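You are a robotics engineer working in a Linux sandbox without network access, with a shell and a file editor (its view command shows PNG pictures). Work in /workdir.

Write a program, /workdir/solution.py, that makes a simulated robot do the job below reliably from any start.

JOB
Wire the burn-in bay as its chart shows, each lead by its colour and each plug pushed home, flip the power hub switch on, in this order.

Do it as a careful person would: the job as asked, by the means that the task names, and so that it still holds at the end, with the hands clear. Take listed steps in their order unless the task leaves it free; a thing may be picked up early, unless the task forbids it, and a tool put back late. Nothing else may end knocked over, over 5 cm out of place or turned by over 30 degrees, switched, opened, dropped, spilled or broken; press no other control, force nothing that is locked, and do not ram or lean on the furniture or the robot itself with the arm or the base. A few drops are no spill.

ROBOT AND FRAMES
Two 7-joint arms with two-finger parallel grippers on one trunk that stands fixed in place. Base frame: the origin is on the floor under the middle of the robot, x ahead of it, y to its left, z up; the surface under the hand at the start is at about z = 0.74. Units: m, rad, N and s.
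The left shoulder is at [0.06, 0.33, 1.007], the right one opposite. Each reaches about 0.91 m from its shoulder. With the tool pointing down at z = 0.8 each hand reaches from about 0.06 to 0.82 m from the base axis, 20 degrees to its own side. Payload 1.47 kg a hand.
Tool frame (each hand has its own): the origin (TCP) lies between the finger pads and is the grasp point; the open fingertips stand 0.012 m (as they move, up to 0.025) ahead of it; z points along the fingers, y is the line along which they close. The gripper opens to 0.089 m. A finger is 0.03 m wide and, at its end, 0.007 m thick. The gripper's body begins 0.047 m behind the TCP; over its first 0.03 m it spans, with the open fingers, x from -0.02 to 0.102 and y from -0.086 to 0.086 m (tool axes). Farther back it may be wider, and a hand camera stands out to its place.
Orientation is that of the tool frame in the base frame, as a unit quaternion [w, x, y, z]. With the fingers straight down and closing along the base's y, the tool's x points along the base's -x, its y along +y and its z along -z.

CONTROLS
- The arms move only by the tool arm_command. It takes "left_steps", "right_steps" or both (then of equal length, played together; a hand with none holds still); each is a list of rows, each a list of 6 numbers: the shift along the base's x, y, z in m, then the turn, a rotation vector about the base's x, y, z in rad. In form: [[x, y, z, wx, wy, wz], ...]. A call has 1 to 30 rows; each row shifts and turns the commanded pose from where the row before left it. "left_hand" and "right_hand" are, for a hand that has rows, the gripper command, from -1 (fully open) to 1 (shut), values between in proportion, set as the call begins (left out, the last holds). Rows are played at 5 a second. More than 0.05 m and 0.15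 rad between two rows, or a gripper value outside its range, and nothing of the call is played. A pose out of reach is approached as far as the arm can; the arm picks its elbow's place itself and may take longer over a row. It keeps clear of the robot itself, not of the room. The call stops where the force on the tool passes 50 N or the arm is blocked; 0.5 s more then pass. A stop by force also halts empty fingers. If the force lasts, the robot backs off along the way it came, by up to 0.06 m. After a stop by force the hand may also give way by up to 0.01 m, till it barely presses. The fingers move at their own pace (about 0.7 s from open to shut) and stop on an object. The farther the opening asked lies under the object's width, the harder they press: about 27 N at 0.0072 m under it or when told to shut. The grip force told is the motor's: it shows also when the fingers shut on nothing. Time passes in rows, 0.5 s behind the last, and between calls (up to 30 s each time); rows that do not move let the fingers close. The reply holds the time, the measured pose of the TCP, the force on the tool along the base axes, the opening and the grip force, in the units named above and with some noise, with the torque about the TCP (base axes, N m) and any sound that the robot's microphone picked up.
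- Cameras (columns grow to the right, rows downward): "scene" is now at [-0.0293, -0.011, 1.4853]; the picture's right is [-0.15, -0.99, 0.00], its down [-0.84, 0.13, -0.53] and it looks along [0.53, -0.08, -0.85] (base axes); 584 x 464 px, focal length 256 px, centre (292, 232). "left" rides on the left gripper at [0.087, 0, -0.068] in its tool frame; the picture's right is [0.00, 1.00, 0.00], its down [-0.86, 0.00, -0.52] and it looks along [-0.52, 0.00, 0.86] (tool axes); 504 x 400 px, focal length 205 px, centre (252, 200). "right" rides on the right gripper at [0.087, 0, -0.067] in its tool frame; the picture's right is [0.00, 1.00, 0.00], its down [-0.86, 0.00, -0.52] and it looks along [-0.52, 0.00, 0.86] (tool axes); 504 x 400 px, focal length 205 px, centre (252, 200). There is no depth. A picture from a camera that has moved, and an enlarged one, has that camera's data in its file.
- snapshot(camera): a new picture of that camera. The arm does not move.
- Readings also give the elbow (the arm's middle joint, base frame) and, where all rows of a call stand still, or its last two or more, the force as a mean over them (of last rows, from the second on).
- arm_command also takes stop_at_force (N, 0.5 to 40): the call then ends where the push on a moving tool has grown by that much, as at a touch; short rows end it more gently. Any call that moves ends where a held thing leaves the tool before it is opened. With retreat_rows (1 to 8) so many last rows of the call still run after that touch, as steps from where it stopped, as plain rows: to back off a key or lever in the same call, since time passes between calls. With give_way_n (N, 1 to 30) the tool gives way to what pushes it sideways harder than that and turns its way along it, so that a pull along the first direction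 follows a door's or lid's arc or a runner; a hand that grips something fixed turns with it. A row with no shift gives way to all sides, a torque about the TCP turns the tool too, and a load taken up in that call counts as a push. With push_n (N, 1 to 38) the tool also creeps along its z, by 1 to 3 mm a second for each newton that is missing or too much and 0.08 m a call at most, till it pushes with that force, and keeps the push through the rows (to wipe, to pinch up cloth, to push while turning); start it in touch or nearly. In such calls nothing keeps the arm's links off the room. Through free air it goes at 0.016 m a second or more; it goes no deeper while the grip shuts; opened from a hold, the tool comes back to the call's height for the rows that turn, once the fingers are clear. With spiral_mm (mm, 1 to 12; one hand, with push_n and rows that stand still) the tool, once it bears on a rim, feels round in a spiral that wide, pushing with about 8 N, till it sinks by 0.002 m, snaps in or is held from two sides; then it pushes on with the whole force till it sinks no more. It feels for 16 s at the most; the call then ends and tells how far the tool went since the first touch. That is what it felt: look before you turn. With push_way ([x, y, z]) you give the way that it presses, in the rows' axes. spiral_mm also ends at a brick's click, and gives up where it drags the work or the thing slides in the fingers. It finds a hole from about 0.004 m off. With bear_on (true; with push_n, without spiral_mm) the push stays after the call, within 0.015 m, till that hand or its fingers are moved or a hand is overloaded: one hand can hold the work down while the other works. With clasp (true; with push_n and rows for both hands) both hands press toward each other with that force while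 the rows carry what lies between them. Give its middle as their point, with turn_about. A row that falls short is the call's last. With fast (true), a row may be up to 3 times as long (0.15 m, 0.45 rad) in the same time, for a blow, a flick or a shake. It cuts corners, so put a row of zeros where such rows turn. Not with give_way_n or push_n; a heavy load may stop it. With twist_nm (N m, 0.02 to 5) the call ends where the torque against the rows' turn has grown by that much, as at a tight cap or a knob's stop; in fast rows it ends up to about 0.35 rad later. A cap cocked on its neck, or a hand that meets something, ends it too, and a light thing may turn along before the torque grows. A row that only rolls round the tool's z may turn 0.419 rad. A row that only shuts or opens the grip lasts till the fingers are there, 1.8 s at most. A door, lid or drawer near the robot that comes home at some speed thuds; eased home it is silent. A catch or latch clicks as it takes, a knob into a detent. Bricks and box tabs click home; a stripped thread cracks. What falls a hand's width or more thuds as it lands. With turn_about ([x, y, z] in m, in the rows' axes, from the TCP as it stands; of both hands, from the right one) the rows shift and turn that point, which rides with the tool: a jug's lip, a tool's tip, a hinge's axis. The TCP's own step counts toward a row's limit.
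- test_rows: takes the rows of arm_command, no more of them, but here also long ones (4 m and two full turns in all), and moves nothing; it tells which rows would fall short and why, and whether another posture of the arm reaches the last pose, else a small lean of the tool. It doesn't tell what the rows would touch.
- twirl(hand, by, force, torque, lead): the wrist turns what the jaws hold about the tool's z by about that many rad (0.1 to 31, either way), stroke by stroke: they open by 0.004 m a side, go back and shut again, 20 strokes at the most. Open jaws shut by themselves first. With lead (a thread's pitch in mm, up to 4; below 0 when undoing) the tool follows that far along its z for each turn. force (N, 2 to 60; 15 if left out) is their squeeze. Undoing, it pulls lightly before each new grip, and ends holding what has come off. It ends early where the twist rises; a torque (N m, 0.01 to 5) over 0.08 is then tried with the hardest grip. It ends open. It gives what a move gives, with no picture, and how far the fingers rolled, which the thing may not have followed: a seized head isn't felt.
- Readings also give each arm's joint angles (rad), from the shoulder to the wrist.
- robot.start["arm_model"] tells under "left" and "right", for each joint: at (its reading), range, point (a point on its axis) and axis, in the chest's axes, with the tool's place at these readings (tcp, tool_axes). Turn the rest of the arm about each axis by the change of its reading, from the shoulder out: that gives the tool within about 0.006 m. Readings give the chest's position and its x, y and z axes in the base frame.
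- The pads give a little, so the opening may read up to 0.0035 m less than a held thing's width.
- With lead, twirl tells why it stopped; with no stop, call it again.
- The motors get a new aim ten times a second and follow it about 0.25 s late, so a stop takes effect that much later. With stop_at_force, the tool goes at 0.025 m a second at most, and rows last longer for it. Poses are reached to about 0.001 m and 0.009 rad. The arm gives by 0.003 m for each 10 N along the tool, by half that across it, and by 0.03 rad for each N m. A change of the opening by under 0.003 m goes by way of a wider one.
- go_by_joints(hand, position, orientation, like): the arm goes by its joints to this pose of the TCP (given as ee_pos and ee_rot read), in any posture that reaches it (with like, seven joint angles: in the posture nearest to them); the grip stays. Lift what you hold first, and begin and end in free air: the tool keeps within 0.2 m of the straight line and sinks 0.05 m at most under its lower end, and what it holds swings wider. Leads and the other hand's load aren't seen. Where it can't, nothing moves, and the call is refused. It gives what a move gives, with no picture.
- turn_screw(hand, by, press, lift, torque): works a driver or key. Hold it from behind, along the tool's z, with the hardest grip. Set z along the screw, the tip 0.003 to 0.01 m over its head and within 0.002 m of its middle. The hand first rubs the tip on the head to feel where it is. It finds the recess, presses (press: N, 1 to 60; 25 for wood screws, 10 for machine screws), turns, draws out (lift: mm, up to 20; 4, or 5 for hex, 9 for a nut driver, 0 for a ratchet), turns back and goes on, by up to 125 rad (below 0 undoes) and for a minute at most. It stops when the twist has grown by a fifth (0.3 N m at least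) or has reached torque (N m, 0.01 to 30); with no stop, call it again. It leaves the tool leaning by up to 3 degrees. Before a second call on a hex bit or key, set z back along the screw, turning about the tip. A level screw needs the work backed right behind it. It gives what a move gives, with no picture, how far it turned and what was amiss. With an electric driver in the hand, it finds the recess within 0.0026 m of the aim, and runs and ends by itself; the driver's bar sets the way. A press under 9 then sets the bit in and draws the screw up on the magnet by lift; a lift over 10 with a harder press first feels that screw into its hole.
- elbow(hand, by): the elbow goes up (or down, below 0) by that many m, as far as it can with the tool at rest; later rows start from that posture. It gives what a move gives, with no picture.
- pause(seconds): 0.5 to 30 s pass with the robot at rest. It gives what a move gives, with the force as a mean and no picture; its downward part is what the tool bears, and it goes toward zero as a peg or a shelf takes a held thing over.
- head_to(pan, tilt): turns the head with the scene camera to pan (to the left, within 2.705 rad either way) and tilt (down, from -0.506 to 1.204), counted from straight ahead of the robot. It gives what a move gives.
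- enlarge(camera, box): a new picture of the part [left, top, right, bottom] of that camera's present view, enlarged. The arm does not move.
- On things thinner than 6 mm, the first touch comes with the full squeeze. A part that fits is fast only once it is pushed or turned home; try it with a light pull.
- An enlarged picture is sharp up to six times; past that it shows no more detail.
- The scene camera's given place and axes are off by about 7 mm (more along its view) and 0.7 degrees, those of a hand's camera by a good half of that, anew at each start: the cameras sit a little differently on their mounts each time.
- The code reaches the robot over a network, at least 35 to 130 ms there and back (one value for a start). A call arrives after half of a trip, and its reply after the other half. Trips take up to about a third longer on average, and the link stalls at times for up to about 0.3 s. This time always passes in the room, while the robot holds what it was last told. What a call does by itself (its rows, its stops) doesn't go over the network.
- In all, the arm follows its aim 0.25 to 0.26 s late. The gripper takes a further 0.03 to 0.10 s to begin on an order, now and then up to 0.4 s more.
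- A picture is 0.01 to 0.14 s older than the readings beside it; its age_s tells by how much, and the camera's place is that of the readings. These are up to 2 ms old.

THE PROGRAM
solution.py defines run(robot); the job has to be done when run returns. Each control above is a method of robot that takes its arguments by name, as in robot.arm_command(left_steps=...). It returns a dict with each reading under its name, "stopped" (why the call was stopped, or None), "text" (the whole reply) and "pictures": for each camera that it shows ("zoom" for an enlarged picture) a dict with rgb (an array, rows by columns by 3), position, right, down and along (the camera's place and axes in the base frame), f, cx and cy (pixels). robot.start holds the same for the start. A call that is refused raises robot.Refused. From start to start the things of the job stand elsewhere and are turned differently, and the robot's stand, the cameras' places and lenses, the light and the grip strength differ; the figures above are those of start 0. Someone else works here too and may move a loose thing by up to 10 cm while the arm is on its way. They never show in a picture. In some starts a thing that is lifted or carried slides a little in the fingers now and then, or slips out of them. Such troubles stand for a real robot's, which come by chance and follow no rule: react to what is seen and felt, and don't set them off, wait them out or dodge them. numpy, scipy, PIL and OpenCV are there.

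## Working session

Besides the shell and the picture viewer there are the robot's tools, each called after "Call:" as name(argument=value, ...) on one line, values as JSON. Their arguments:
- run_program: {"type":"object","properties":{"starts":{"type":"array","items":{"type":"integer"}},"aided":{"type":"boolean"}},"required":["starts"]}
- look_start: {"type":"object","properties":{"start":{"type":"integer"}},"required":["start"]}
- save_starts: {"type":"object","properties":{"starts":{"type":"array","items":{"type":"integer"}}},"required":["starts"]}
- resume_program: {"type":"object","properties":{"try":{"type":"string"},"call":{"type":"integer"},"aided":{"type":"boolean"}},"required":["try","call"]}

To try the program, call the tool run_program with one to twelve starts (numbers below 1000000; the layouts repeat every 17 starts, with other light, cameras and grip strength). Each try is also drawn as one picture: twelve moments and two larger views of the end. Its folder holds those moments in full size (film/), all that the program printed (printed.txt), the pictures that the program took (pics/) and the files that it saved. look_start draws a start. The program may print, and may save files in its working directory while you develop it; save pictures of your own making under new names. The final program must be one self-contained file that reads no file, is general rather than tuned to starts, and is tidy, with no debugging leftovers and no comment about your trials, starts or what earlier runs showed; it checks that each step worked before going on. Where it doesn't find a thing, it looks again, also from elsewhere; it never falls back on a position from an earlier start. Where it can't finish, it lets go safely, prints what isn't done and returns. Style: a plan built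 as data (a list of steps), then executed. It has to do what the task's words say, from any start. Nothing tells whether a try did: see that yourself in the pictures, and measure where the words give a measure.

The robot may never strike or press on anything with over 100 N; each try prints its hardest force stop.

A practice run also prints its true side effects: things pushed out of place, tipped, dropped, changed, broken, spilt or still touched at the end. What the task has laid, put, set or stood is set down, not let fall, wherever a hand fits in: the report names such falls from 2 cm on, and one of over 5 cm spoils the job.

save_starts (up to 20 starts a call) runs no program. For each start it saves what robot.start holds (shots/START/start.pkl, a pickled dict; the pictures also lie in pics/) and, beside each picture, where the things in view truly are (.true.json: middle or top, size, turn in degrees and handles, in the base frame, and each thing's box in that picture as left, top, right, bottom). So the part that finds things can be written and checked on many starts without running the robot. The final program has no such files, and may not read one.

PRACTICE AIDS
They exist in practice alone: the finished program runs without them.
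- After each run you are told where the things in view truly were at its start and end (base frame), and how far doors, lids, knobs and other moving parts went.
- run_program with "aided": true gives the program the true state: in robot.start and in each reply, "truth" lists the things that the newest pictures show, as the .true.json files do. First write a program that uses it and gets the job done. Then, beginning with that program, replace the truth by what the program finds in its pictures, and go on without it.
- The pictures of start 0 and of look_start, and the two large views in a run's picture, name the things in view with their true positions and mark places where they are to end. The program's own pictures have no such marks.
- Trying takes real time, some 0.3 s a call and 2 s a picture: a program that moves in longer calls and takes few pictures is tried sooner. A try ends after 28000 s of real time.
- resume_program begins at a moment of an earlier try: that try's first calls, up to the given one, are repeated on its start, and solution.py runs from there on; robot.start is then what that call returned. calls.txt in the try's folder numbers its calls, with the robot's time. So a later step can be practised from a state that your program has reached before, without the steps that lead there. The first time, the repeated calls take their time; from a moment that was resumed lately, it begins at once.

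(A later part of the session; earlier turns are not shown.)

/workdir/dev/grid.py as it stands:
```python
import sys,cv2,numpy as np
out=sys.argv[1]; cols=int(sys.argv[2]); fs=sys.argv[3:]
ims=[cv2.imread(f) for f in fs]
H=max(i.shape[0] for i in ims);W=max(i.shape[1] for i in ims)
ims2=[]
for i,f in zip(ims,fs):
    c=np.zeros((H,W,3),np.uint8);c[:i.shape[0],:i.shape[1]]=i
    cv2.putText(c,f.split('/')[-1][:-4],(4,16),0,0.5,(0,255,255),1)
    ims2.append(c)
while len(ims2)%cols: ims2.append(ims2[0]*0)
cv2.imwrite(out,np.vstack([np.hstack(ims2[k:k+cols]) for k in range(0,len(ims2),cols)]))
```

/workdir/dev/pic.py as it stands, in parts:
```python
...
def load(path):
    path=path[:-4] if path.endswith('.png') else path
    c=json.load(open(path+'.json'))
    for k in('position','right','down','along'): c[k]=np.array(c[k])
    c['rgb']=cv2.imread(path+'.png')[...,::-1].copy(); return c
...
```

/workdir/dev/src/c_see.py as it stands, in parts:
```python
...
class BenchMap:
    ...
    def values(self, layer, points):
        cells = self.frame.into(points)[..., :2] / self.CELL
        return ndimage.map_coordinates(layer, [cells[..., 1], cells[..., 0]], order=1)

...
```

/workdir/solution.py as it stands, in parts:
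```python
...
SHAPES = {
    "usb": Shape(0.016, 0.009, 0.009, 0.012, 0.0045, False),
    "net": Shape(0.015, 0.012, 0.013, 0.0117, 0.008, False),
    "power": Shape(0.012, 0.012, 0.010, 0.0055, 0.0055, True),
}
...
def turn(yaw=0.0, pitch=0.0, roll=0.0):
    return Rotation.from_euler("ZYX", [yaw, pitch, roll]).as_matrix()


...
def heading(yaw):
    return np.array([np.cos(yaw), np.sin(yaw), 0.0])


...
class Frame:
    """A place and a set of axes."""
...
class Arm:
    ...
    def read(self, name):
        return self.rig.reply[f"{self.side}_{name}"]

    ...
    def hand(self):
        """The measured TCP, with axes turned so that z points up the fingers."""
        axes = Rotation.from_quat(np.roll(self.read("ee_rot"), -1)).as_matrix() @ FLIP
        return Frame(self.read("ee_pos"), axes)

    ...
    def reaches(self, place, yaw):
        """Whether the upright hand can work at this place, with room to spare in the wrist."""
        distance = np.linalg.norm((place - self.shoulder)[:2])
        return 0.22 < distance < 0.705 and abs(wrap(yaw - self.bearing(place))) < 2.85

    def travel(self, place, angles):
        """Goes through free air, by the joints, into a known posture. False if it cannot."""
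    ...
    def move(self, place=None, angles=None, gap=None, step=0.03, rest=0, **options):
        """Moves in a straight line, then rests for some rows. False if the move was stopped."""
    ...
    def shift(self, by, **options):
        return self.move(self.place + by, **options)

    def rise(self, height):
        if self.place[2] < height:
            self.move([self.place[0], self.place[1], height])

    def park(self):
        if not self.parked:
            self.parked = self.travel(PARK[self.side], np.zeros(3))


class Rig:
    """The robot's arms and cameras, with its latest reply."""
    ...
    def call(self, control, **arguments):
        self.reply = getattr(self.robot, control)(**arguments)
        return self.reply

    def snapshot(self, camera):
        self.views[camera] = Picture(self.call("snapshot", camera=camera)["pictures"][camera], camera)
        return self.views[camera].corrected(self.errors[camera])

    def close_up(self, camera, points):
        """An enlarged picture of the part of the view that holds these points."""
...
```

```bash
cd /workdir && sed -i 's|^cv2.imwrite.*|a=np.hstack(ims);b=np.hstack(fits);W=max(a.shape[1],b.shape[1]);pad=lambda i:np.pad(i,((0,0),(0,W-i.shape[1]),(0,0)));cv2.imwrite("/workdir/dev/g.png",np.vstack([pad(a),pad(b)])[...,::-1])|' dev/t_see.py && python dev/t_see.py && python dev/grid.py dev/g2.png 3 runs/006_start{0,8,13}/pics/007_zoom.png runs/006_start{0,8,13}/pics/008_zoom.png
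```

```text
[('purple', ['drive dock USB', 'black computer USB']), ('yellow', ['black computer NET', 'network switch 1']), ('green', ['network switch 3', 'white computer NET']), ('red', ['black computer 12 V', 'power hub A']), ('orange', ['power hub C', 'white computer 12 V'])] 0.9565455913543701
None 0.24014592170715332
[('purple', ['drive dock USB', 'black computer USB']), ('yellow', ['black computer NET', 'network switch 1']), ('green', ['network switch 3', 'white computer NET']), ('red', ['black computer 12 V', 'power hub A']), ('orange', ['power hub C', 'white computer 12 V'])] 0.860612154006958
purple [(array([0.522, 0.051]), 155), (array([0.557, 0.032]), 155)] 0.68
yellow [(array([ 0.547, -0.052]), 170), (array([ 0.586, -0.054]), 170), (array([0.541, 0.005]), -125), (array([ 0.586, -0.017]), -130), (array([0.277, 0.088]), -80), (array([ 0.21 , -0.261]), 95)] 0.8
green [(array([ 0.573, -0.171]), 20), (array([ 0.61 , -0.154]), 20)] 0.296
red [(array([ 0.346, -0.02 ]), -180), (array([ 0.386, -0.022]), -180)] 0.488
orange [(array([ 0.36 , -0.123]), 20), (array([ 0.398, -0.11 ]), 20), (array([0.2  , 0.244]), 0), (array([0.274, 0.205]), -70), (array([ 0.21 , -0.206]), 85), (array([0.221, 0.233]), -30), (array([0.212, 0.013]), 90), (array([0.208, 0.001]), 115), (array([0.207, 0.09 ]), 120), (array([ 0.274, -0.194]), -100), (array([0.274, 0.178]), -70), (array([ 0.272, -0.173]), -95), (array([0.272, 0.067]), -110), (array([ 0.208, -0.19 ]), 95), (array([0.208, 0.062]), 100), (array([0.208, 0.041]), 70), (array([ 0.272, -0.088]), -80), (array([ 0.272, -0.005]), -100), (array([ 0.213, -0.045]), 70), (array([0.274, 0.033]), -110), (array([0.243, 0.18 ]), 0), (array([0.267, 0.136]), -115), (array([ 0.207, -0.025]), 55), (array([ 0.213, -0.08 ]), 100), (array([0.208, 0.029]),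 65), (array([ 0.2  , -0.173]), 0), (array([ 0.212, -0.111]), 90), (array([ 0.276, -0.022]), -50), (array([0.273, 0.02 ]), -90), (array([0.211, 0.133]), 80), (array([ 0.211, -0.172]), 95), (array([0.205, 0.156]), 135), (array([ 0.46, -0.28]), -180), (array([0.242, 0.13 ]), -155), (array([0.238, 0.068]), -40), (array([0.229, 0.089]), -60), (array([ 0.221, -0.093]), 90)] 0.40800000000000003
7.5228588581085205
purple [(array([0.529, 0.034]), -150), (array([0.565, 0.051]), -150)] 0.332
yellow [(array([ 0.557, -0.043]), 160), (array([ 0.596, -0.062]), 165), (array([0.547, 0.005]), -75), (array([ 0.567, -0.008]), 0), (array([ 0.603, -0.029]), 0)] 0.8
green [(array([ 0.531, -0.144]), -20), (array([ 0.569, -0.157]), -20)] 0.528
red [(array([0.333, 0.035]), -155), (array([0.37 , 0.051]), -155), (array([0.287, 0.253]), 45), (array([0.243, 0.224]), 10), (array([0.262, 0.254]), -45), (array([0.253, 0.182]), -165), (array([0.289, 0.131]), 20)] 0.488
orange [(array([ 0.342, -0.052]), -15), (array([ 0.38 , -0.062]), -15), (array([0.202, 0.246]), -10), (array([ 0.291, -0.225]), -180), (array([0.262, 0.199]), 10), (array([0.208, 0.163]), 110), (array([0.264, 0.146]), -155), (array([0.218, 0.24 ]), -30), (array([0.204, 0.094]), 135), (array([ 0.209, -0.005]), 110), (array([0.207, 0.018]), 90), (array([0.208, 0.046]), 65), (array([0.241, 0.164]), -55), (array([0.208, 0.062]), 115), (array([0.209, 0.146]), 70), (array([0.243, 0.182]), 35), (array([0.251, 0.14 ]), -135), (array([ 0.272, -0.008]), -80), (array([ 0.291, -0.185]), 5), (array([0.272, 0.023]), -90), (array([ 0.208, -0.074]), 95), (array([0.283, 0.158]), -180), (array([0.27 , 0.042]), -90), (array([ 0.33, -0.24]), 140)] 0.41200000000000003
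5.1335813999176025
green [-2.228  -0.1619 -2.215 ] [ 0.2417  2.0767 -0.    ] 0.99 0.6
green [-4.4227 -0.1885 -3.137 ] [ 0.2011  2.5936 -0.    ] 0.98 0.6
yellow [ 1.3841 -0.2387  0.5449] [-0.6771  6.1307  0.    ] 0.95 0.6
yellow [ 0.2028 -0.2124 -0.8024] [-0.3365  3.0087 -0.    ] 0.98 0.5
orange [-0.7155 -0.5449 -3.5402] [-0.4279 24.0123 -0.    ] 0.9 0.4
orange [ 0.9862 -0.3058 -0.639 ] [ 0.2542 23.6865 -0.    ] 0.89 0.6
red [-0.4218 -0.0879 -2.0239] [-0.5882 12.6081  0.    ] 0.94 0.5
red [-0.5564 -0.4428 -1.9668] [-0.2084  8.1941 -0.    ] 0.96 0.5
```

View /workdir/dev/g.png

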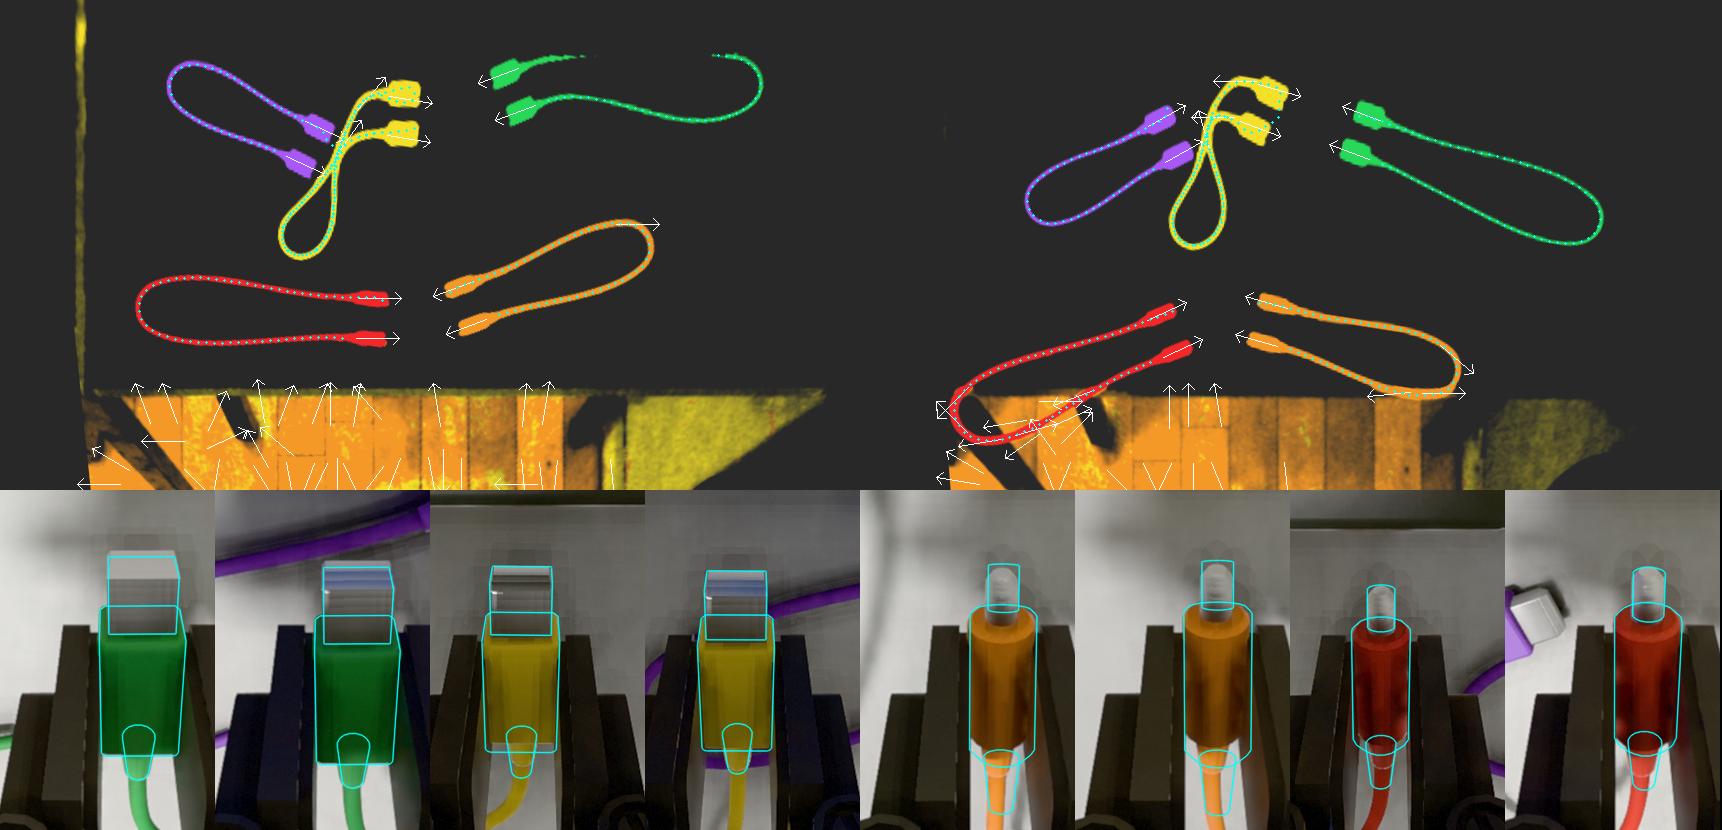

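View /workdir/dev/g2.png

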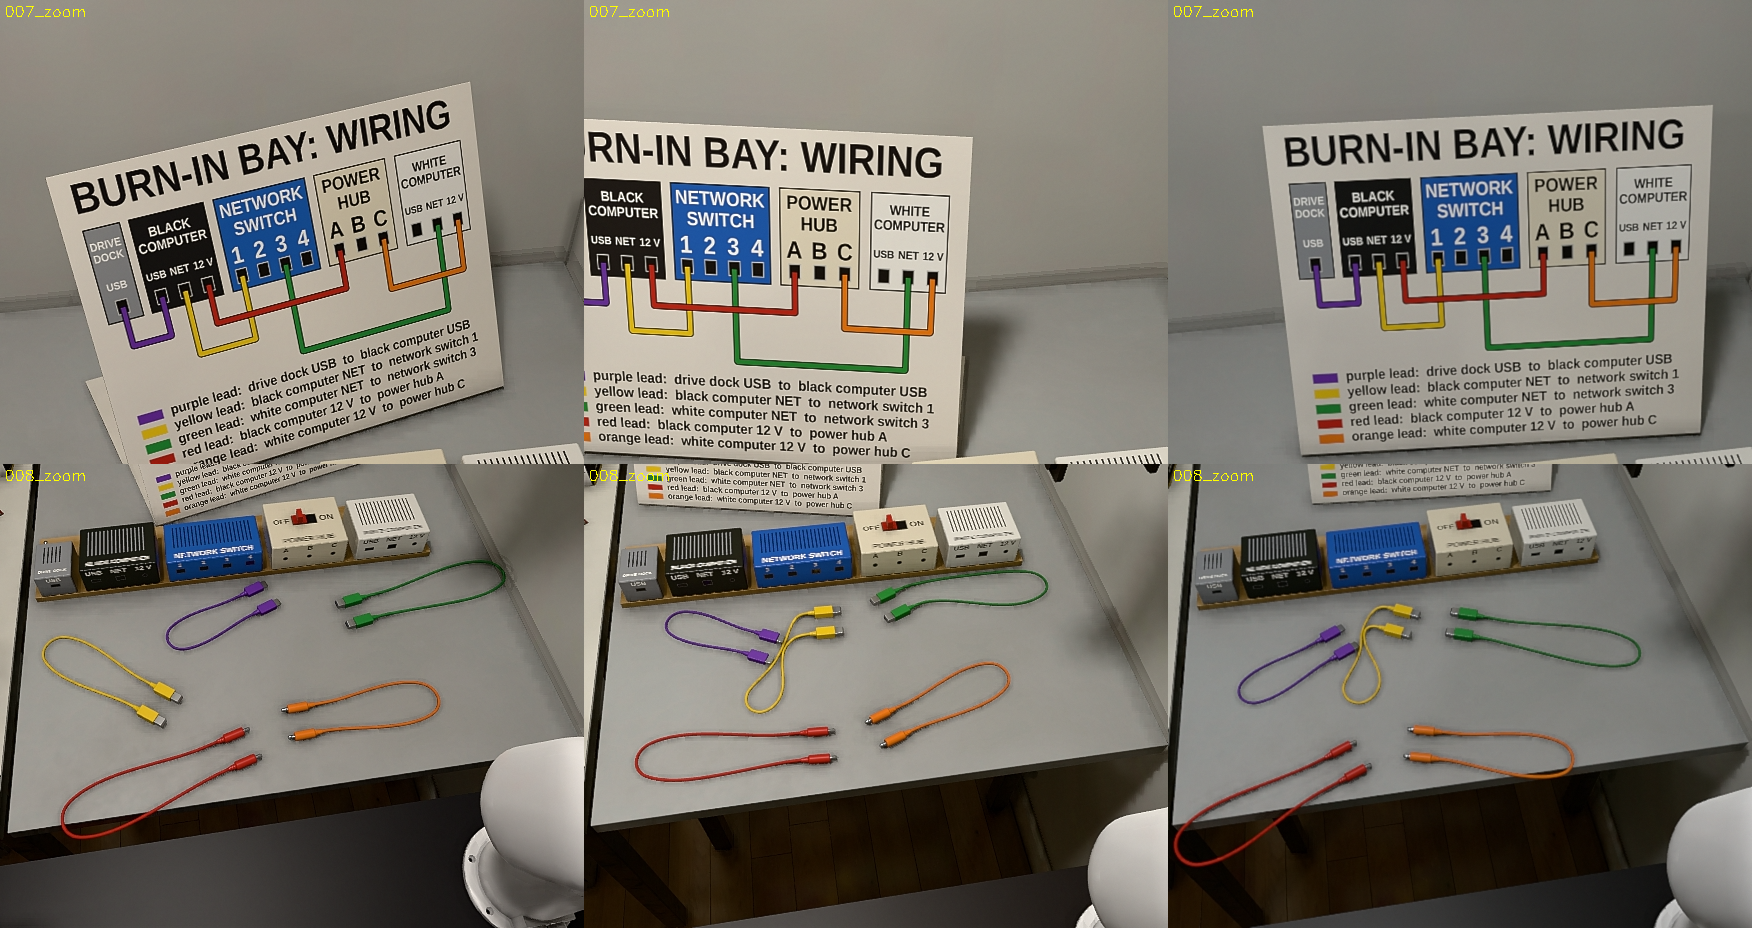

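```bash
cd /workdir && python - <<'E'
import json,glob,numpy as np
t=json.load(open(glob.glob('shots/0/pics/*scene.true.json')[0]))
T=t if isinstance(t,list) else t.get('things',t)
for o in T: print({k:v for k,v in o.items() if k!='box'})
E
```

```text
{'name': 'purple usb lead', 'centre': [0.465, -0.007, 0.742], 'corners': [[0.51, -0.068, 0.744], [0.458, 0.052, 0.742], [0.429, 0.041, 0.742], [0.472, -0.082, 0.744]], 'top_z': 0.744}
{'name': 'purple plug', 'centre': [0.48, -0.102, 0.744], 'size': [0.016, 0.009, 0.047], 'yaw': -159.0, 'tilt': 90, 'foot_top_z': [0.74, 0.749]}
{'name': 'purple plug', 'centre': [0.517, -0.088, 0.744], 'size': [0.016, 0.009, 0.047], 'yaw': -159.0, 'tilt': 90, 'foot_top_z': [0.74, 0.749]}
{'name': 'yellow network lead', 'centre': [0.414, 0.165, 0.743], 'corners': [[0.474, 0.211, 0.742], [0.444, 0.235, 0.742], [0.342, 0.104, 0.746], [0.373, 0.079, 0.746]], 'top_z': 0.746}
{'name': 'yellow plug', 'centre': [0.327, 0.085, 0.746], 'size': [0.015, 0.012, 0.051], 'yaw': 142.0, 'tilt': 90, 'foot_top_z': [0.74, 0.752]}
{'name': 'yellow plug', 'centre': [0.359, 0.061, 0.746], 'size': [0.015, 0.012, 0.051], 'yaw': 142.0, 'tilt': 90, 'foot_top_z': [0.74, 0.752]}
{'name': 'green network lead', 'centre': [0.479, -0.382, 0.743], 'corners': [[0.514, -0.481, 0.742], [0.477, -0.257, 0.746], [0.438, -0.264, 0.746], [0.48, -0.487, 0.742]], 'top_z': 0.746}
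{'name': 'green plug', 'centre': [0.434, -0.241, 0.746], 'size': [0.015, 0.012, 0.051], 'yaw': 10.0, 'tilt': 90, 'foot_top_z': [0.74, 0.752]}
{'name': 'green plug', 'centre': [0.473, -0.234, 0.746], 'size': [0.015, 0.012, 0.051], 'yaw': 10.0, 'tilt': 90, 'foot_top_z': [0.74, 0.752]}
{'name': 'red power lead', 'centre': [0.227, 0.099, 0.742], 'corners': [[0.276, -0.004, 0.746], [0.219, 0.195, 0.742], [0.186, 0.186, 0.741], [0.238, -0.015, 0.746]], 'top_z': 0.746}
{'name': 'red plug', 'centre': [0.243, -0.036, 0.746], 'size': [0.012, 0.012, 0.048], 'yaw': -165.0, 'tilt': 90, 'foot_top_z': [0.74, 0.752]}
{'name': 'red plug', 'centre': [0.282, -0.025, 0.746], 'size': [0.012, 0.012, 0.048], 'yaw': -165.0, 'tilt': 90, 'foot_top_z': [0.74, 0.752]}
{'name': 'orange power lead', 'centre': [0.294, -0.233, 0.743], 'corners': [[0.317, -0.305, 0.742], [0.31, -0.139, 0.746], [0.27, -0.141, 0.746], [0.279, -0.307, 0.742]], 'top_z': 0.746}
{'name': 'orange plug', 'centre': [0.269, -0.12, 0.746], 'size': [0.012, 0.012, 0.048], 'yaw': 3.0, 'tilt': 90, 'foot_top_z': [0.74, 0.752]}
{'name': 'orange plug', 'centre': [0.309, -0.118, 0.746], 'size': [0.012, 0.012, 0.048], 'yaw': 3.0, 'tilt': 90, 'foot_top_z': [0.74, 0.752]}
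{'name': 'power hub switch', 'centre': [0.597, -0.172, 0.813], 'handles': [[0.597, -0.172, 0.817]], 'moves': 'slides', 'axis': [0.0, -1.0, 0.0], 'now': 0.0, 'shut_open': [0.0, 0.016]}
```

```bash
cd /workdir && python - <<'E'
import json,glob,numpy as np
for s in range(17):
    t=json.load(open(glob.glob(f'shots/{s}/pics/*scene.true.json')[0]))
    T=t if isinstance(t,list) else t.get('things',t)
    sw=[o for o in T if 'switch' in o['name']]
    if not sw: print(s,'no switch');continue
    fx,fy=sw[0]['centre'][0]-.052,sw[0]['centre'][1]-.008
    out=[]
    for o in T:
        if o['name'].endswith('plug'):
            d=fx-o['centre'][0]
            if d<0.075: out.append(f"{o['name'][:3]} d={d*1000:.0f} y={o['centre'][1]-fy:.2f} dir={(o['yaw']+90+180)%360-180:.0f}")
    print(s,round(fx,3),round(fy,3),len([o for o in T if o['name'].endswith('plug')]),'; '.join(out))
E
cp runs/006_start0/pics/0{4,5}*_left.png dev/ 2>/dev/null; ls runs/006_start0/pics | tail -8
```

```text
0 0.545 -0.18 10 pur d=65 y=0.08 dir=-69; pur d=28 y=0.09 dir=-69; gre d=72 y=-0.05 dir=100
1 0.595 -0.18 10 
2 0.545 -0.23 10 pur d=58 y=0.16 dir=-95; gre d=72 y=-0.01 dir=69
3 0.545 -0.18 10 pur d=46 y=0.11 dir=-80; gre d=65 y=-0.08 dir=88
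4 0.545 -0.18 10 pur d=74 y=0.25 dir=-117; pur d=38 y=0.23 dir=-117
5 0.595 -0.23 10 pur d=46 y=0.08 dir=-100; gre d=53 y=-0.00 dir=67
6 0.545 -0.23 10 pur d=58 y=0.16 dir=-92; gre d=65 y=-0.01 dir=94
7 0.545 -0.18 10 pur d=58 y=0.10 dir=-102; pur d=18 y=0.09 dir=-102; gre d=51 y=-0.00 dir=55; gre d=19 y=-0.03 dir=55
8 0.645 -0.18 10 yel d=56 y=0.12 dir=-92; gre d=74 y=0.01 dir=113; gre d=37 y=0.03 dir=113
9 0.645 -0.23 10 pur d=65 y=0.27 dir=-70; gre d=70 y=0.16 dir=77; gre d=31 y=0.16 dir=77
10 0.545 -0.18 10 pur d=68 y=0.18 dir=-90; pur d=28 y=0.18 dir=-90
11 0.595 -0.18 10 
12 0.595 -0.18 10 gre d=57 y=-0.05 dir=109; gre d=19 y=-0.04 dir=109
13 0.645 -0.18 10 yel d=56 y=0.12 dir=-117
14 0.545 -0.18 10 pur d=54 y=0.18 dir=-87; pur d=14 y=0.18 dir=-87
15 0.545 -0.18 10 pur d=73 y=0.28 dir=-124; pur d=40 y=0.26 dir=-124; gre d=54 y=-0.06 dir=123; gre d=21 y=-0.04 dir=123
16 0.595 -0.23 10 pur d=51 y=0.25 dir=-120; pur d=16 y=0.23 dir=-120
026_zoom.json
026_zoom.png
030_zoom.json
030_zoom.png
034_zoom.json
034_zoom.png
042_left.json
042_left.png
```

```bash
cd /workdir && python - <<'E'
import cv2,numpy as np,glob
ims=[]
for s in (7,9,12,14,15,16):
    im=cv2.imread(glob.glob(f'shots/{s}/pics/*scene.png')[0])
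    c=cv2.resize(im[140:330,110:410],None,fx=2,fy=2,interpolation=cv2.INTER_CUBIC);cv2.putText(c,str(s),(5,20),0,0.7,(0,255,255),2);ims.append(c)
cv2.imwrite('dev/g.png',np.vstack([np.hstack(ims[:3]),np.hstack(ims[3:])]))
E
```

```text
(no output)
```

View /workdir/dev/g.png

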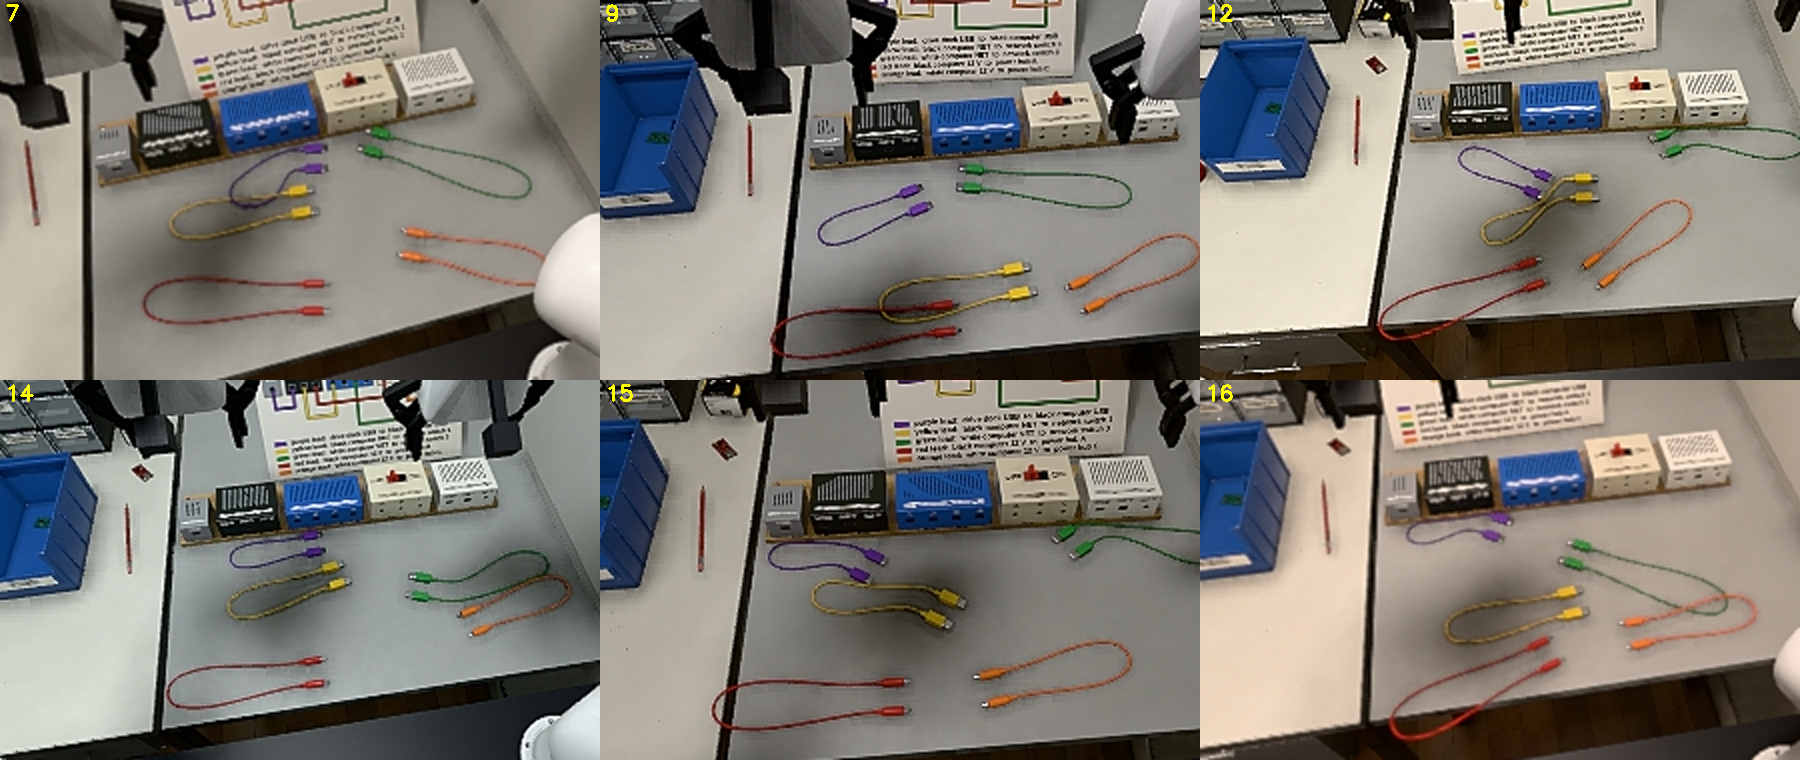

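```bash
cd /workdir && cat > dev/exp3.py <<'E'
def run(robot):
    np.set_printoptions(precision=4,suppress=True,linewidth=200)
    rig=Rig(robot);T=robot.start['truth']
    sw=[o for o in T if 'switch' in o['name']][0]
    bay=Frame([sw['centre'][0]-.052,sw['centre'][1]-.008,0.778],np.eye(3))
    plugs=sorted([o for o in T if o['name'].endswith('plug')],key=lambda o:-o['centre'][0])
    near=plugs[0];far=[o for o in plugs[1:] if o['name']==near['name']][0]
    print(near,far)
    colour=near['name'].split()[0];kind='usb' if colour=='purple' else 'net';sh=SHAPES[kind]
    for a in rig.arms.values(): a.park()
    rig.call('head_to',pan=-0.15,tilt=0.95)
    def fr(o):
        yaw=np.radians(o['yaw']+90);return Frame(np.array(o['centre'])+heading(yaw)*(0.038-sh.tip)/2,turn(yaw))
    def F(a): return np.array(a.read('wrist_force'))
    # wire the far plug
    arm=rig.arms['left' if colour=='purple' else 'right'];p=fr(far);g=p.out([-0.0185,0,0])
    sock=bay.out([0,0.331 if colour=='purple' else -0.134,0])
    arm.travel([g[0],g[1],0.87],[p.yaw,0,0]);arm.move(gap=0.028,rest=3)
    rig.close_up(arm.side,g+np.array([[.06,.06,0],[-.06,-.06,0],[.06,-.06,0],[-.06,.06,0]]))
    arm.move([g[0],g[1],0.79]);print(arm.move([g[0],g[1],0.7668],step=0.005,stop_at_force=8),F(arm))
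    arm.move(gap=0,rest=4);print('gap',arm.gap)
    dz=0.7668-p.origin[2]
    arm.move([g[0]-0.01,g[1],0.807]);arm.move([sock[0]-0.11,g[1],0.807]);arm.move([sock[0]-0.11,sock[1],sock[2]+dz],[0,0,0])
    arm.move([sock[0]-0.0185-sh.tip-0.004,sock[1],sock[2]+dz],rest=3)
    rig.close_up(arm.side,arm.hand.out([[.04,.02,-.025],[-.02,-.02,-.025]]))
    arm.move([sock[0]-0.0185+0.003,sock[1],sock[2]+dz],step=0.002,stop_at_force=6)
    arm.move(rest=4,push_n=18,push_way=[1,0,0],spiral_mm=4);print(rig.reply['text'][:600])
    arm.move(rest=3);x0=arm.hand.origin[0];print('home',x0-(sock[0]-0.0185),F(arm))
    for k in range(9):
        arm.shift([-0.001,0,0],rest=3);print(k,round((arm.hand.origin[0]-x0)*1000,2),F(arm),[l for l in rig.reply['text'].split('\n') if 'heard' in l])
    arm.move([sock[0]-0.0185+0.003,sock[1],sock[2]+dz],step=0.002,stop_at_force=6)
    arm.move(rest=4,push_n=18,push_way=[1,0,0],spiral_mm=4);print([l for l in rig.reply['text'].split('\n') if 'heard' in l])
    arm.move(gap=0.024,rest=3);arm.rise(0.88);arm.park()
    rig.snapshot('scene');o=[o for o in rig.call('snapshot',camera='scene')['truth'] if o['name']==near['name'] and o['centre'][2]<0.77][0]
    print('near now',o)
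    # press and drag
    p=fr(o);g=p.out([-0.014,0,0]);x=min(g[0],bay.origin[0]-0.028)
    arm=[a for a in rig.arms.values() if a.reaches(g,np.pi)][0]
    arm.travel([x,g[1],0.86],[np.pi,0,0]);arm.move(gap=0,rest=4)
    box=g+np.array([[.06,.06,0],[-.06,-.06,0],[.06,-.06,0],[-.06,.06,0]])
    rig.close_up(arm.side,box)
    arm.move([x,g[1],0.79]);print(arm.move([x,g[1],0.767],step=0.002,stop_at_force=2),arm.hand.origin,F(arm))
    rig.close_up(arm.side,box)
    arm.shift([-0.06,0,0],step=0.005,push_n=3);print(rig.reply['text'][:700],arm.hand.origin,F(arm))
    rig.close_up(arm.side,box)
    arm.rise(0.86);rig.close_up(arm.side,box);arm.park()
    print([o for o in rig.call('snapshot',camera='scene')['truth'] if o['name']==near['name']])
E
cat dev/src/*.py dev/exp3.py > solution.py
```

```text
(no output)
```

Call:
run_program(starts=[12,14], aided=true)

```text
start 12: the program crashed; ended at 60 s after 33 calls; force stops 0; side effects: none; picture: runs/007_start12/film.png
truly, at the start (base frame, m): purple usb lead middle [0.532, 0.099, 0.742]; purple plug middle [0.468, 0.027, 0.745], turned 150.0 degrees; purple plug middle [0.503, 0.007, 0.744], turned 150.0 degrees; yellow network lead middle [0.426, 0.037, 0.743]; yellow plug middle [0.449, -0.063, 0.746], turned 177.0 degrees; yellow plug middle [0.489, -0.065, 0.746], turned 177.0 degrees; green network lead middle [0.557, -0.367, 0.742]; green plug middle [0.538, -0.231, 0.746], turned 19.0 degrees; green plug middle [0.576, -0.218, 0.746], turned 19.0 degrees; red power lead middle [0.275, 0.161, 0.742]; red plug middle [0.295, 0.027, 0.746], turned -163.0 degrees; red plug middle [0.333, 0.038, 0.746], turned -163.0 degrees; orange power lead middle [0.378, -0.167, 0.743]; orange plug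 middle [0.296, -0.085, 0.746], turned 35.0 degrees; orange plug middle [0.329, -0.062, 0.746], turned 35.0 degrees; power hub switch middle [0.647, -0.172, 0.813], slid to 0.0 (shut 0.0, open 0.016)
truly, at the end (base frame, m): purple usb lead middle [0.532, 0.099, 0.742]; purple plug middle [0.468, 0.027, 0.745], turned 150.0 degrees; purple plug middle [0.503, 0.007, 0.744], turned 150.0 degrees; yellow network lead middle [0.426, 0.037, 0.743]; yellow plug middle [0.449, -0.063, 0.746], turned 177.0 degrees; yellow plug middle [0.489, -0.065, 0.746], turned 177.0 degrees; green network lead middle [0.497, -0.36, 0.749]; green plug middle [0.582, -0.314, 0.779], turned -90.0 degrees; green plug middle [0.574, -0.22, 0.746], turned -2.0 degrees; red power lead middle [0.275, 0.161, 0.742]; red plug middle [0.295, 0.027, 0.746], turned -163.0 degrees; red plug middle [0.333, 0.038, 0.746], turned -163.0 degrees; orange power lead middle [0.378, -0.167, 0.743]; orange plug middle [0.296, -0.085, 0.746], turned 35.0 degrees; orange plug middle [0.329, -0.062, 0.746], turned 35.0 degrees; power hub switch middle [0.647, -0.172, 0.813], slid to 0.0 (shut 0.0, open 0.016)
truly, parts that move: power hub switch slides from 0 (shut) to 16 (open) mm: 0 at the start, 0 to 0 on the way, 0 at the end
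{'name': 'green plug', 'centre': [0.576, -0.218, 0.746], 'size': [0.015, 0.012, 0.051], 'yaw': 19.0, 'tilt': 90, 'foot_top_z': [0.74, 0.752]} {'name': 'green plug', 'centre': [0.538, -0.231, 0.746], 'size': [0.015, 0.012, 0.051], 'yaw': 19.0, 'tilt': 90, 'foot_top_z': [0.74, 0.752]}
True [-0.1 -0.9  2.5]
gap 0.0154
time: 31.1
left_ee_pos: [0.4001, 0.3597, 1.0501]
left_ee_rot: [0.001, 1.0, -0.001, -0.002]
left_wrist_force: [0.3, 0.2, -0.1]
left_mean force: [0.05, 0.06, 0.06]
left_torque: [0.01, -0.02, -0.02]
left_finger_gap: 0.0887
left_finger_force: 0.1
left_joint angles: [-0.059, -0.468, -0.023, 2.246, -0.01, 1.365, -0.08]
left_elbow: [-0.026, 0.3287, 1.2907]
right_ee_pos: [0.5788, -0.3141, 0.7999]
right_ee_rot: [0.001, 1.0, 0.0, -0.02]
right_wrist_force: [-1.5, -0.1, 0.2]
right_mean force: [-7.94, -0.27, 2.27]
right_torque: [0.03, -0.03, 0.0]
right_finger_gap: 0.0154
right_finger_force: 27.8
right_join
home 0.0022999999999999687 [-1.5  0.2  0.4]
0 -0.1 [ 2.2  0.  -1.1] []
1 -0.1 [ 3.6  0.2 -1.4] []
2 -0.2 [ 6.7 -0.1 -3. ] []
3 -1.0 [ 8.6 -0.9 -3.6] []
4 -1.5 [ 9.2 -0.3 -3.3] []
5 -1.9 [ 9.  -1.1 -3.6] []
6 -3.4 [ 9.   1.1 -3. ] []
7 -3.9 [ 8.3  1.7 -3.2] []
8 -8.0 [ 1.9 -0.1 -1.3] []
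[]
near now {'name': 'green plug', 'centre': [0.574, -0.22, 0.746], 'size': [0.015, 0.012, 0.051], 'yaw': -2.0, 'tilt': 90, 'foot_top_z': [0.74, 0.752]}
Traceback (most recent call last):
  File "solution.py", line 783, in run
    arm=[a for a in rig.arms.values() if a.reaches(g,np.pi)][0]
        ~~~~~~~~~~~~~~~~~~~~~~~~~~~~~~~~~~~~~~~~~~~~~~~~~~~~^^^
IndexError: list index out of range

start 14: the program ran to its end; ended at 79 s after 45 calls; force stops 0; side effects: none; picture: runs/007_start14/film.png
truly, at the start (base frame, m): purple usb lead middle [0.505, 0.095, 0.742]; purple plug middle [0.491, -0.001, 0.744], turned -177.0 degrees; purple plug middle [0.531, 0.002, 0.744], turned -177.0 degrees; yellow network lead middle [0.409, 0.08, 0.743]; yellow plug middle [0.411, -0.037, 0.746], turned -169.0 degrees; yellow plug middle [0.451, -0.03, 0.746], turned -169.0 degrees; green network lead middle [0.384, -0.327, 0.742]; green plug middle [0.364, -0.179, 0.746], turned -20.0 degrees; green plug middle [0.401, -0.193, 0.746], turned -20.0 degrees; red power lead middle [0.255, 0.157, 0.743]; red plug middle [0.232, 0.023, 0.746], turned 179.0 degrees; red plug middle [0.272, 0.022, 0.746], turned 179.0 degrees; orange power lead middle [0.329, -0.374, 0.743]; orange plug middle [0.281, -0.268, 0.746], turned 14.0 degrees; orange plug middle [0.32, -0.258, 0.746], turned 14.0 degrees; power hub switch middle [0.597, -0.172, 0.813], slid to 0.0 (shut 0.0, open 0.016)
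truly, at the end (base frame, m): purple usb lead middle [0.443, 0.169, 0.754]; purple plug middle [0.53, 0.151, 0.779], turned -90.0 degrees; purple plug middle [0.473, 0.087, 0.744], turned -169.0 degrees; yellow network lead middle [0.409, 0.08, 0.743]; yellow plug middle [0.411, -0.037, 0.746], turned -169.0 degrees; yellow plug middle [0.451, -0.03, 0.746], turned -169.0 degrees; green network lead middle [0.384, -0.327, 0.742]; green plug middle [0.364, -0.179, 0.746], turned -20.0 degrees; green plug middle [0.401, -0.193, 0.746], turned -20.0 degrees; red power lead middle [0.255, 0.157, 0.743]; red plug middle [0.232, 0.023, 0.746], turned 179.0 degrees; red plug middle [0.272, 0.022, 0.746], turned 179.0 degrees; orange power lead middle [0.329, -0.374, 0.743]; orange plug middle [0.281, -0.268, 0.746], turned 14.0 degrees; orange plug middle [0.32, -0.258, 0.746], turned 14.0 degrees; power hub switch middle [0.597, -0.172, 0.813], slid to 0.0 (shut 0.0, open 0.016)
truly, parts that move: power hub switch slides from 0 (shut) to 16 (open) mm: 0 at the start, 0 to 0 on the way, 0 at the end
{'name': 'purple plug', 'centre': [0.531, 0.002, 0.744], 'size': [0.016, 0.009, 0.047], 'yaw': -177.0, 'tilt': 90, 'foot_top_z': [0.74, 0.749]} {'name': 'purple plug', 'centre': [0.491, -0.001, 0.744], 'size': [0.016, 0.009, 0.047], 'yaw': -177.0, 'tilt': 90, 'foot_top_z': [0.74, 0.749]}
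True [ 0.5 -1.  -0.2]
gap 0.0158
time: 32.5
left_ee_pos: [0.5281, 0.1499, 0.8015]
left_ee_rot: [-0.017, 0.999, 0.0, -0.032]
left_wrist_force: [-0.4, 0.6, 0.1]
left_mean force: [-8.28, 0.23, 0.7]
left_torque: [0.0, -0.03, 0.02]
left_finger_gap: 0.0158
left_finger_force: 27.9
left_joint angles: [0.602, 0.398, -0.244, 2.032, 0.12, 0.799, 0.286]
left_elbow: [0.1999, 0.2519, 1.2561]
right_ee_pos: [0.4501, -0.3298, 1.1001]
right_ee_rot: [0.0, 1.0, 0.0, -0.001]
right_wrist_force: [0.8, 0.3, 0.5]
right_mean force: [0.1, 0.02, -0.05]
right_torque: [-0.01, 0.01, -0.03]
right_finger_gap: 0.0885
right_finger_force: 0.0
right_joint angles
home 0.0016000000000000458 [-1.6  1.4 -0.1]
0 -0.1 [ 2.6 -0.7 -1.9] []
1 -0.1 [ 4.6 -0.9 -3. ] []
2 -0.1 [ 4.7 -1.9 -1.3] []
3 -0.2 [ 6.5 -1.7 -3.3] []
4 -0.5 [ 7.5 -0.2 -4.1] []
5 -1.5 [ 7.9 -1.1 -4. ] []
6 -2.8 [ 7.6 -0.4 -2.5] []
7 -3.7 [ 8.8 -1.  -3.7] []
8 -8.0 [-0.6  0.1  1.4] ['heard: pop']
['heard: snap']
near now {'name': 'purple plug', 'centre': [0.487, 0.093, 0.744], 'size': [0.016, 0.009, 0.047], 'yaw': -160.0, 'tilt': 90, 'foot_top_z': [0.74, 0.749]}
False [0.4875 0.0923 0.7732] [0.2 0.8 0.2]
time: 73.8
left_ee_pos: [0.4267, 0.0928, 0.7693]
left_ee_rot: [-0.001, 0.0, 1.0, 0.001]
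left_wrist_force: [0.3, -0.6, -0.2]
left_torque: [-0.03, 0.0, -0.01]
left_finger_gap: 0.0
left_finger_force: 22.7
left_joint angles: [0.503, 0.26, 0.07, 2.368, -0.038, 0.515, -2.539]
left_elbow: [0.1689, 0.2658, 1.2759]
right_ee_pos: [0.4501, -0.3299, 1.1]
right_ee_rot: [0.0, 1.0, 0.0, -0.001]
right_wrist_force: [0.0, -0.1, -0.4]
right_torque: [0.0, 0.01, -0.01]
right_finger_gap: 0.0885
right_finger_force: 0.0
right_joint angles: [-0.192, -0.297, 0.161, 1.96, 0.047, 1.477, -0.045]
right_elbow: [0.0244, -0.3178, 1.3009]
left joints allow a turn about the tool's z of: [1.222, -6.283]
chest position: [-0.0,  [0.4267 0.0928 0.7693] [ 0.3 -0.6 -0.2]
[{'name': 'purple plug', 'centre': [0.53, 0.151, 0.779], 'size': [0.016, 0.009, 0.047], 'yaw': -90.0, 'tilt': 87, 'foot_top_z': [0.773, 0.785]}, {'name': 'purple plug', 'centre': [0.473, 0.087, 0.744], 'size': [0.016, 0.009, 0.047], 'yaw': -169.0, 'tilt': 90, 'foot_top_z': [0.74, 0.749]}]
```

```bash
cd /workdir && ls runs/007_start12/pics runs/007_start14/pics | grep png | tr '\n' ' '; python dev/grid.py dev/g.png 4 $(ls runs/007_start12/pics/*scene.png | tail -1) $(ls runs/007_start12/pics/*zoom.png | head -1) $(ls runs/007_start14/pics/*zoom.png)
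```

```text
000_left.png 000_right.png 000_scene.png 008_zoom.png 018_zoom.png 040_scene.png 041_scene.png 000_left.png 000_right.png 000_scene.png 007_zoom.png 017_zoom.png 040_scene.png 041_scene.png 045_zoom.png 048_zoom.png 051_zoom.png 053_zoom.png 056_scene.png 
```

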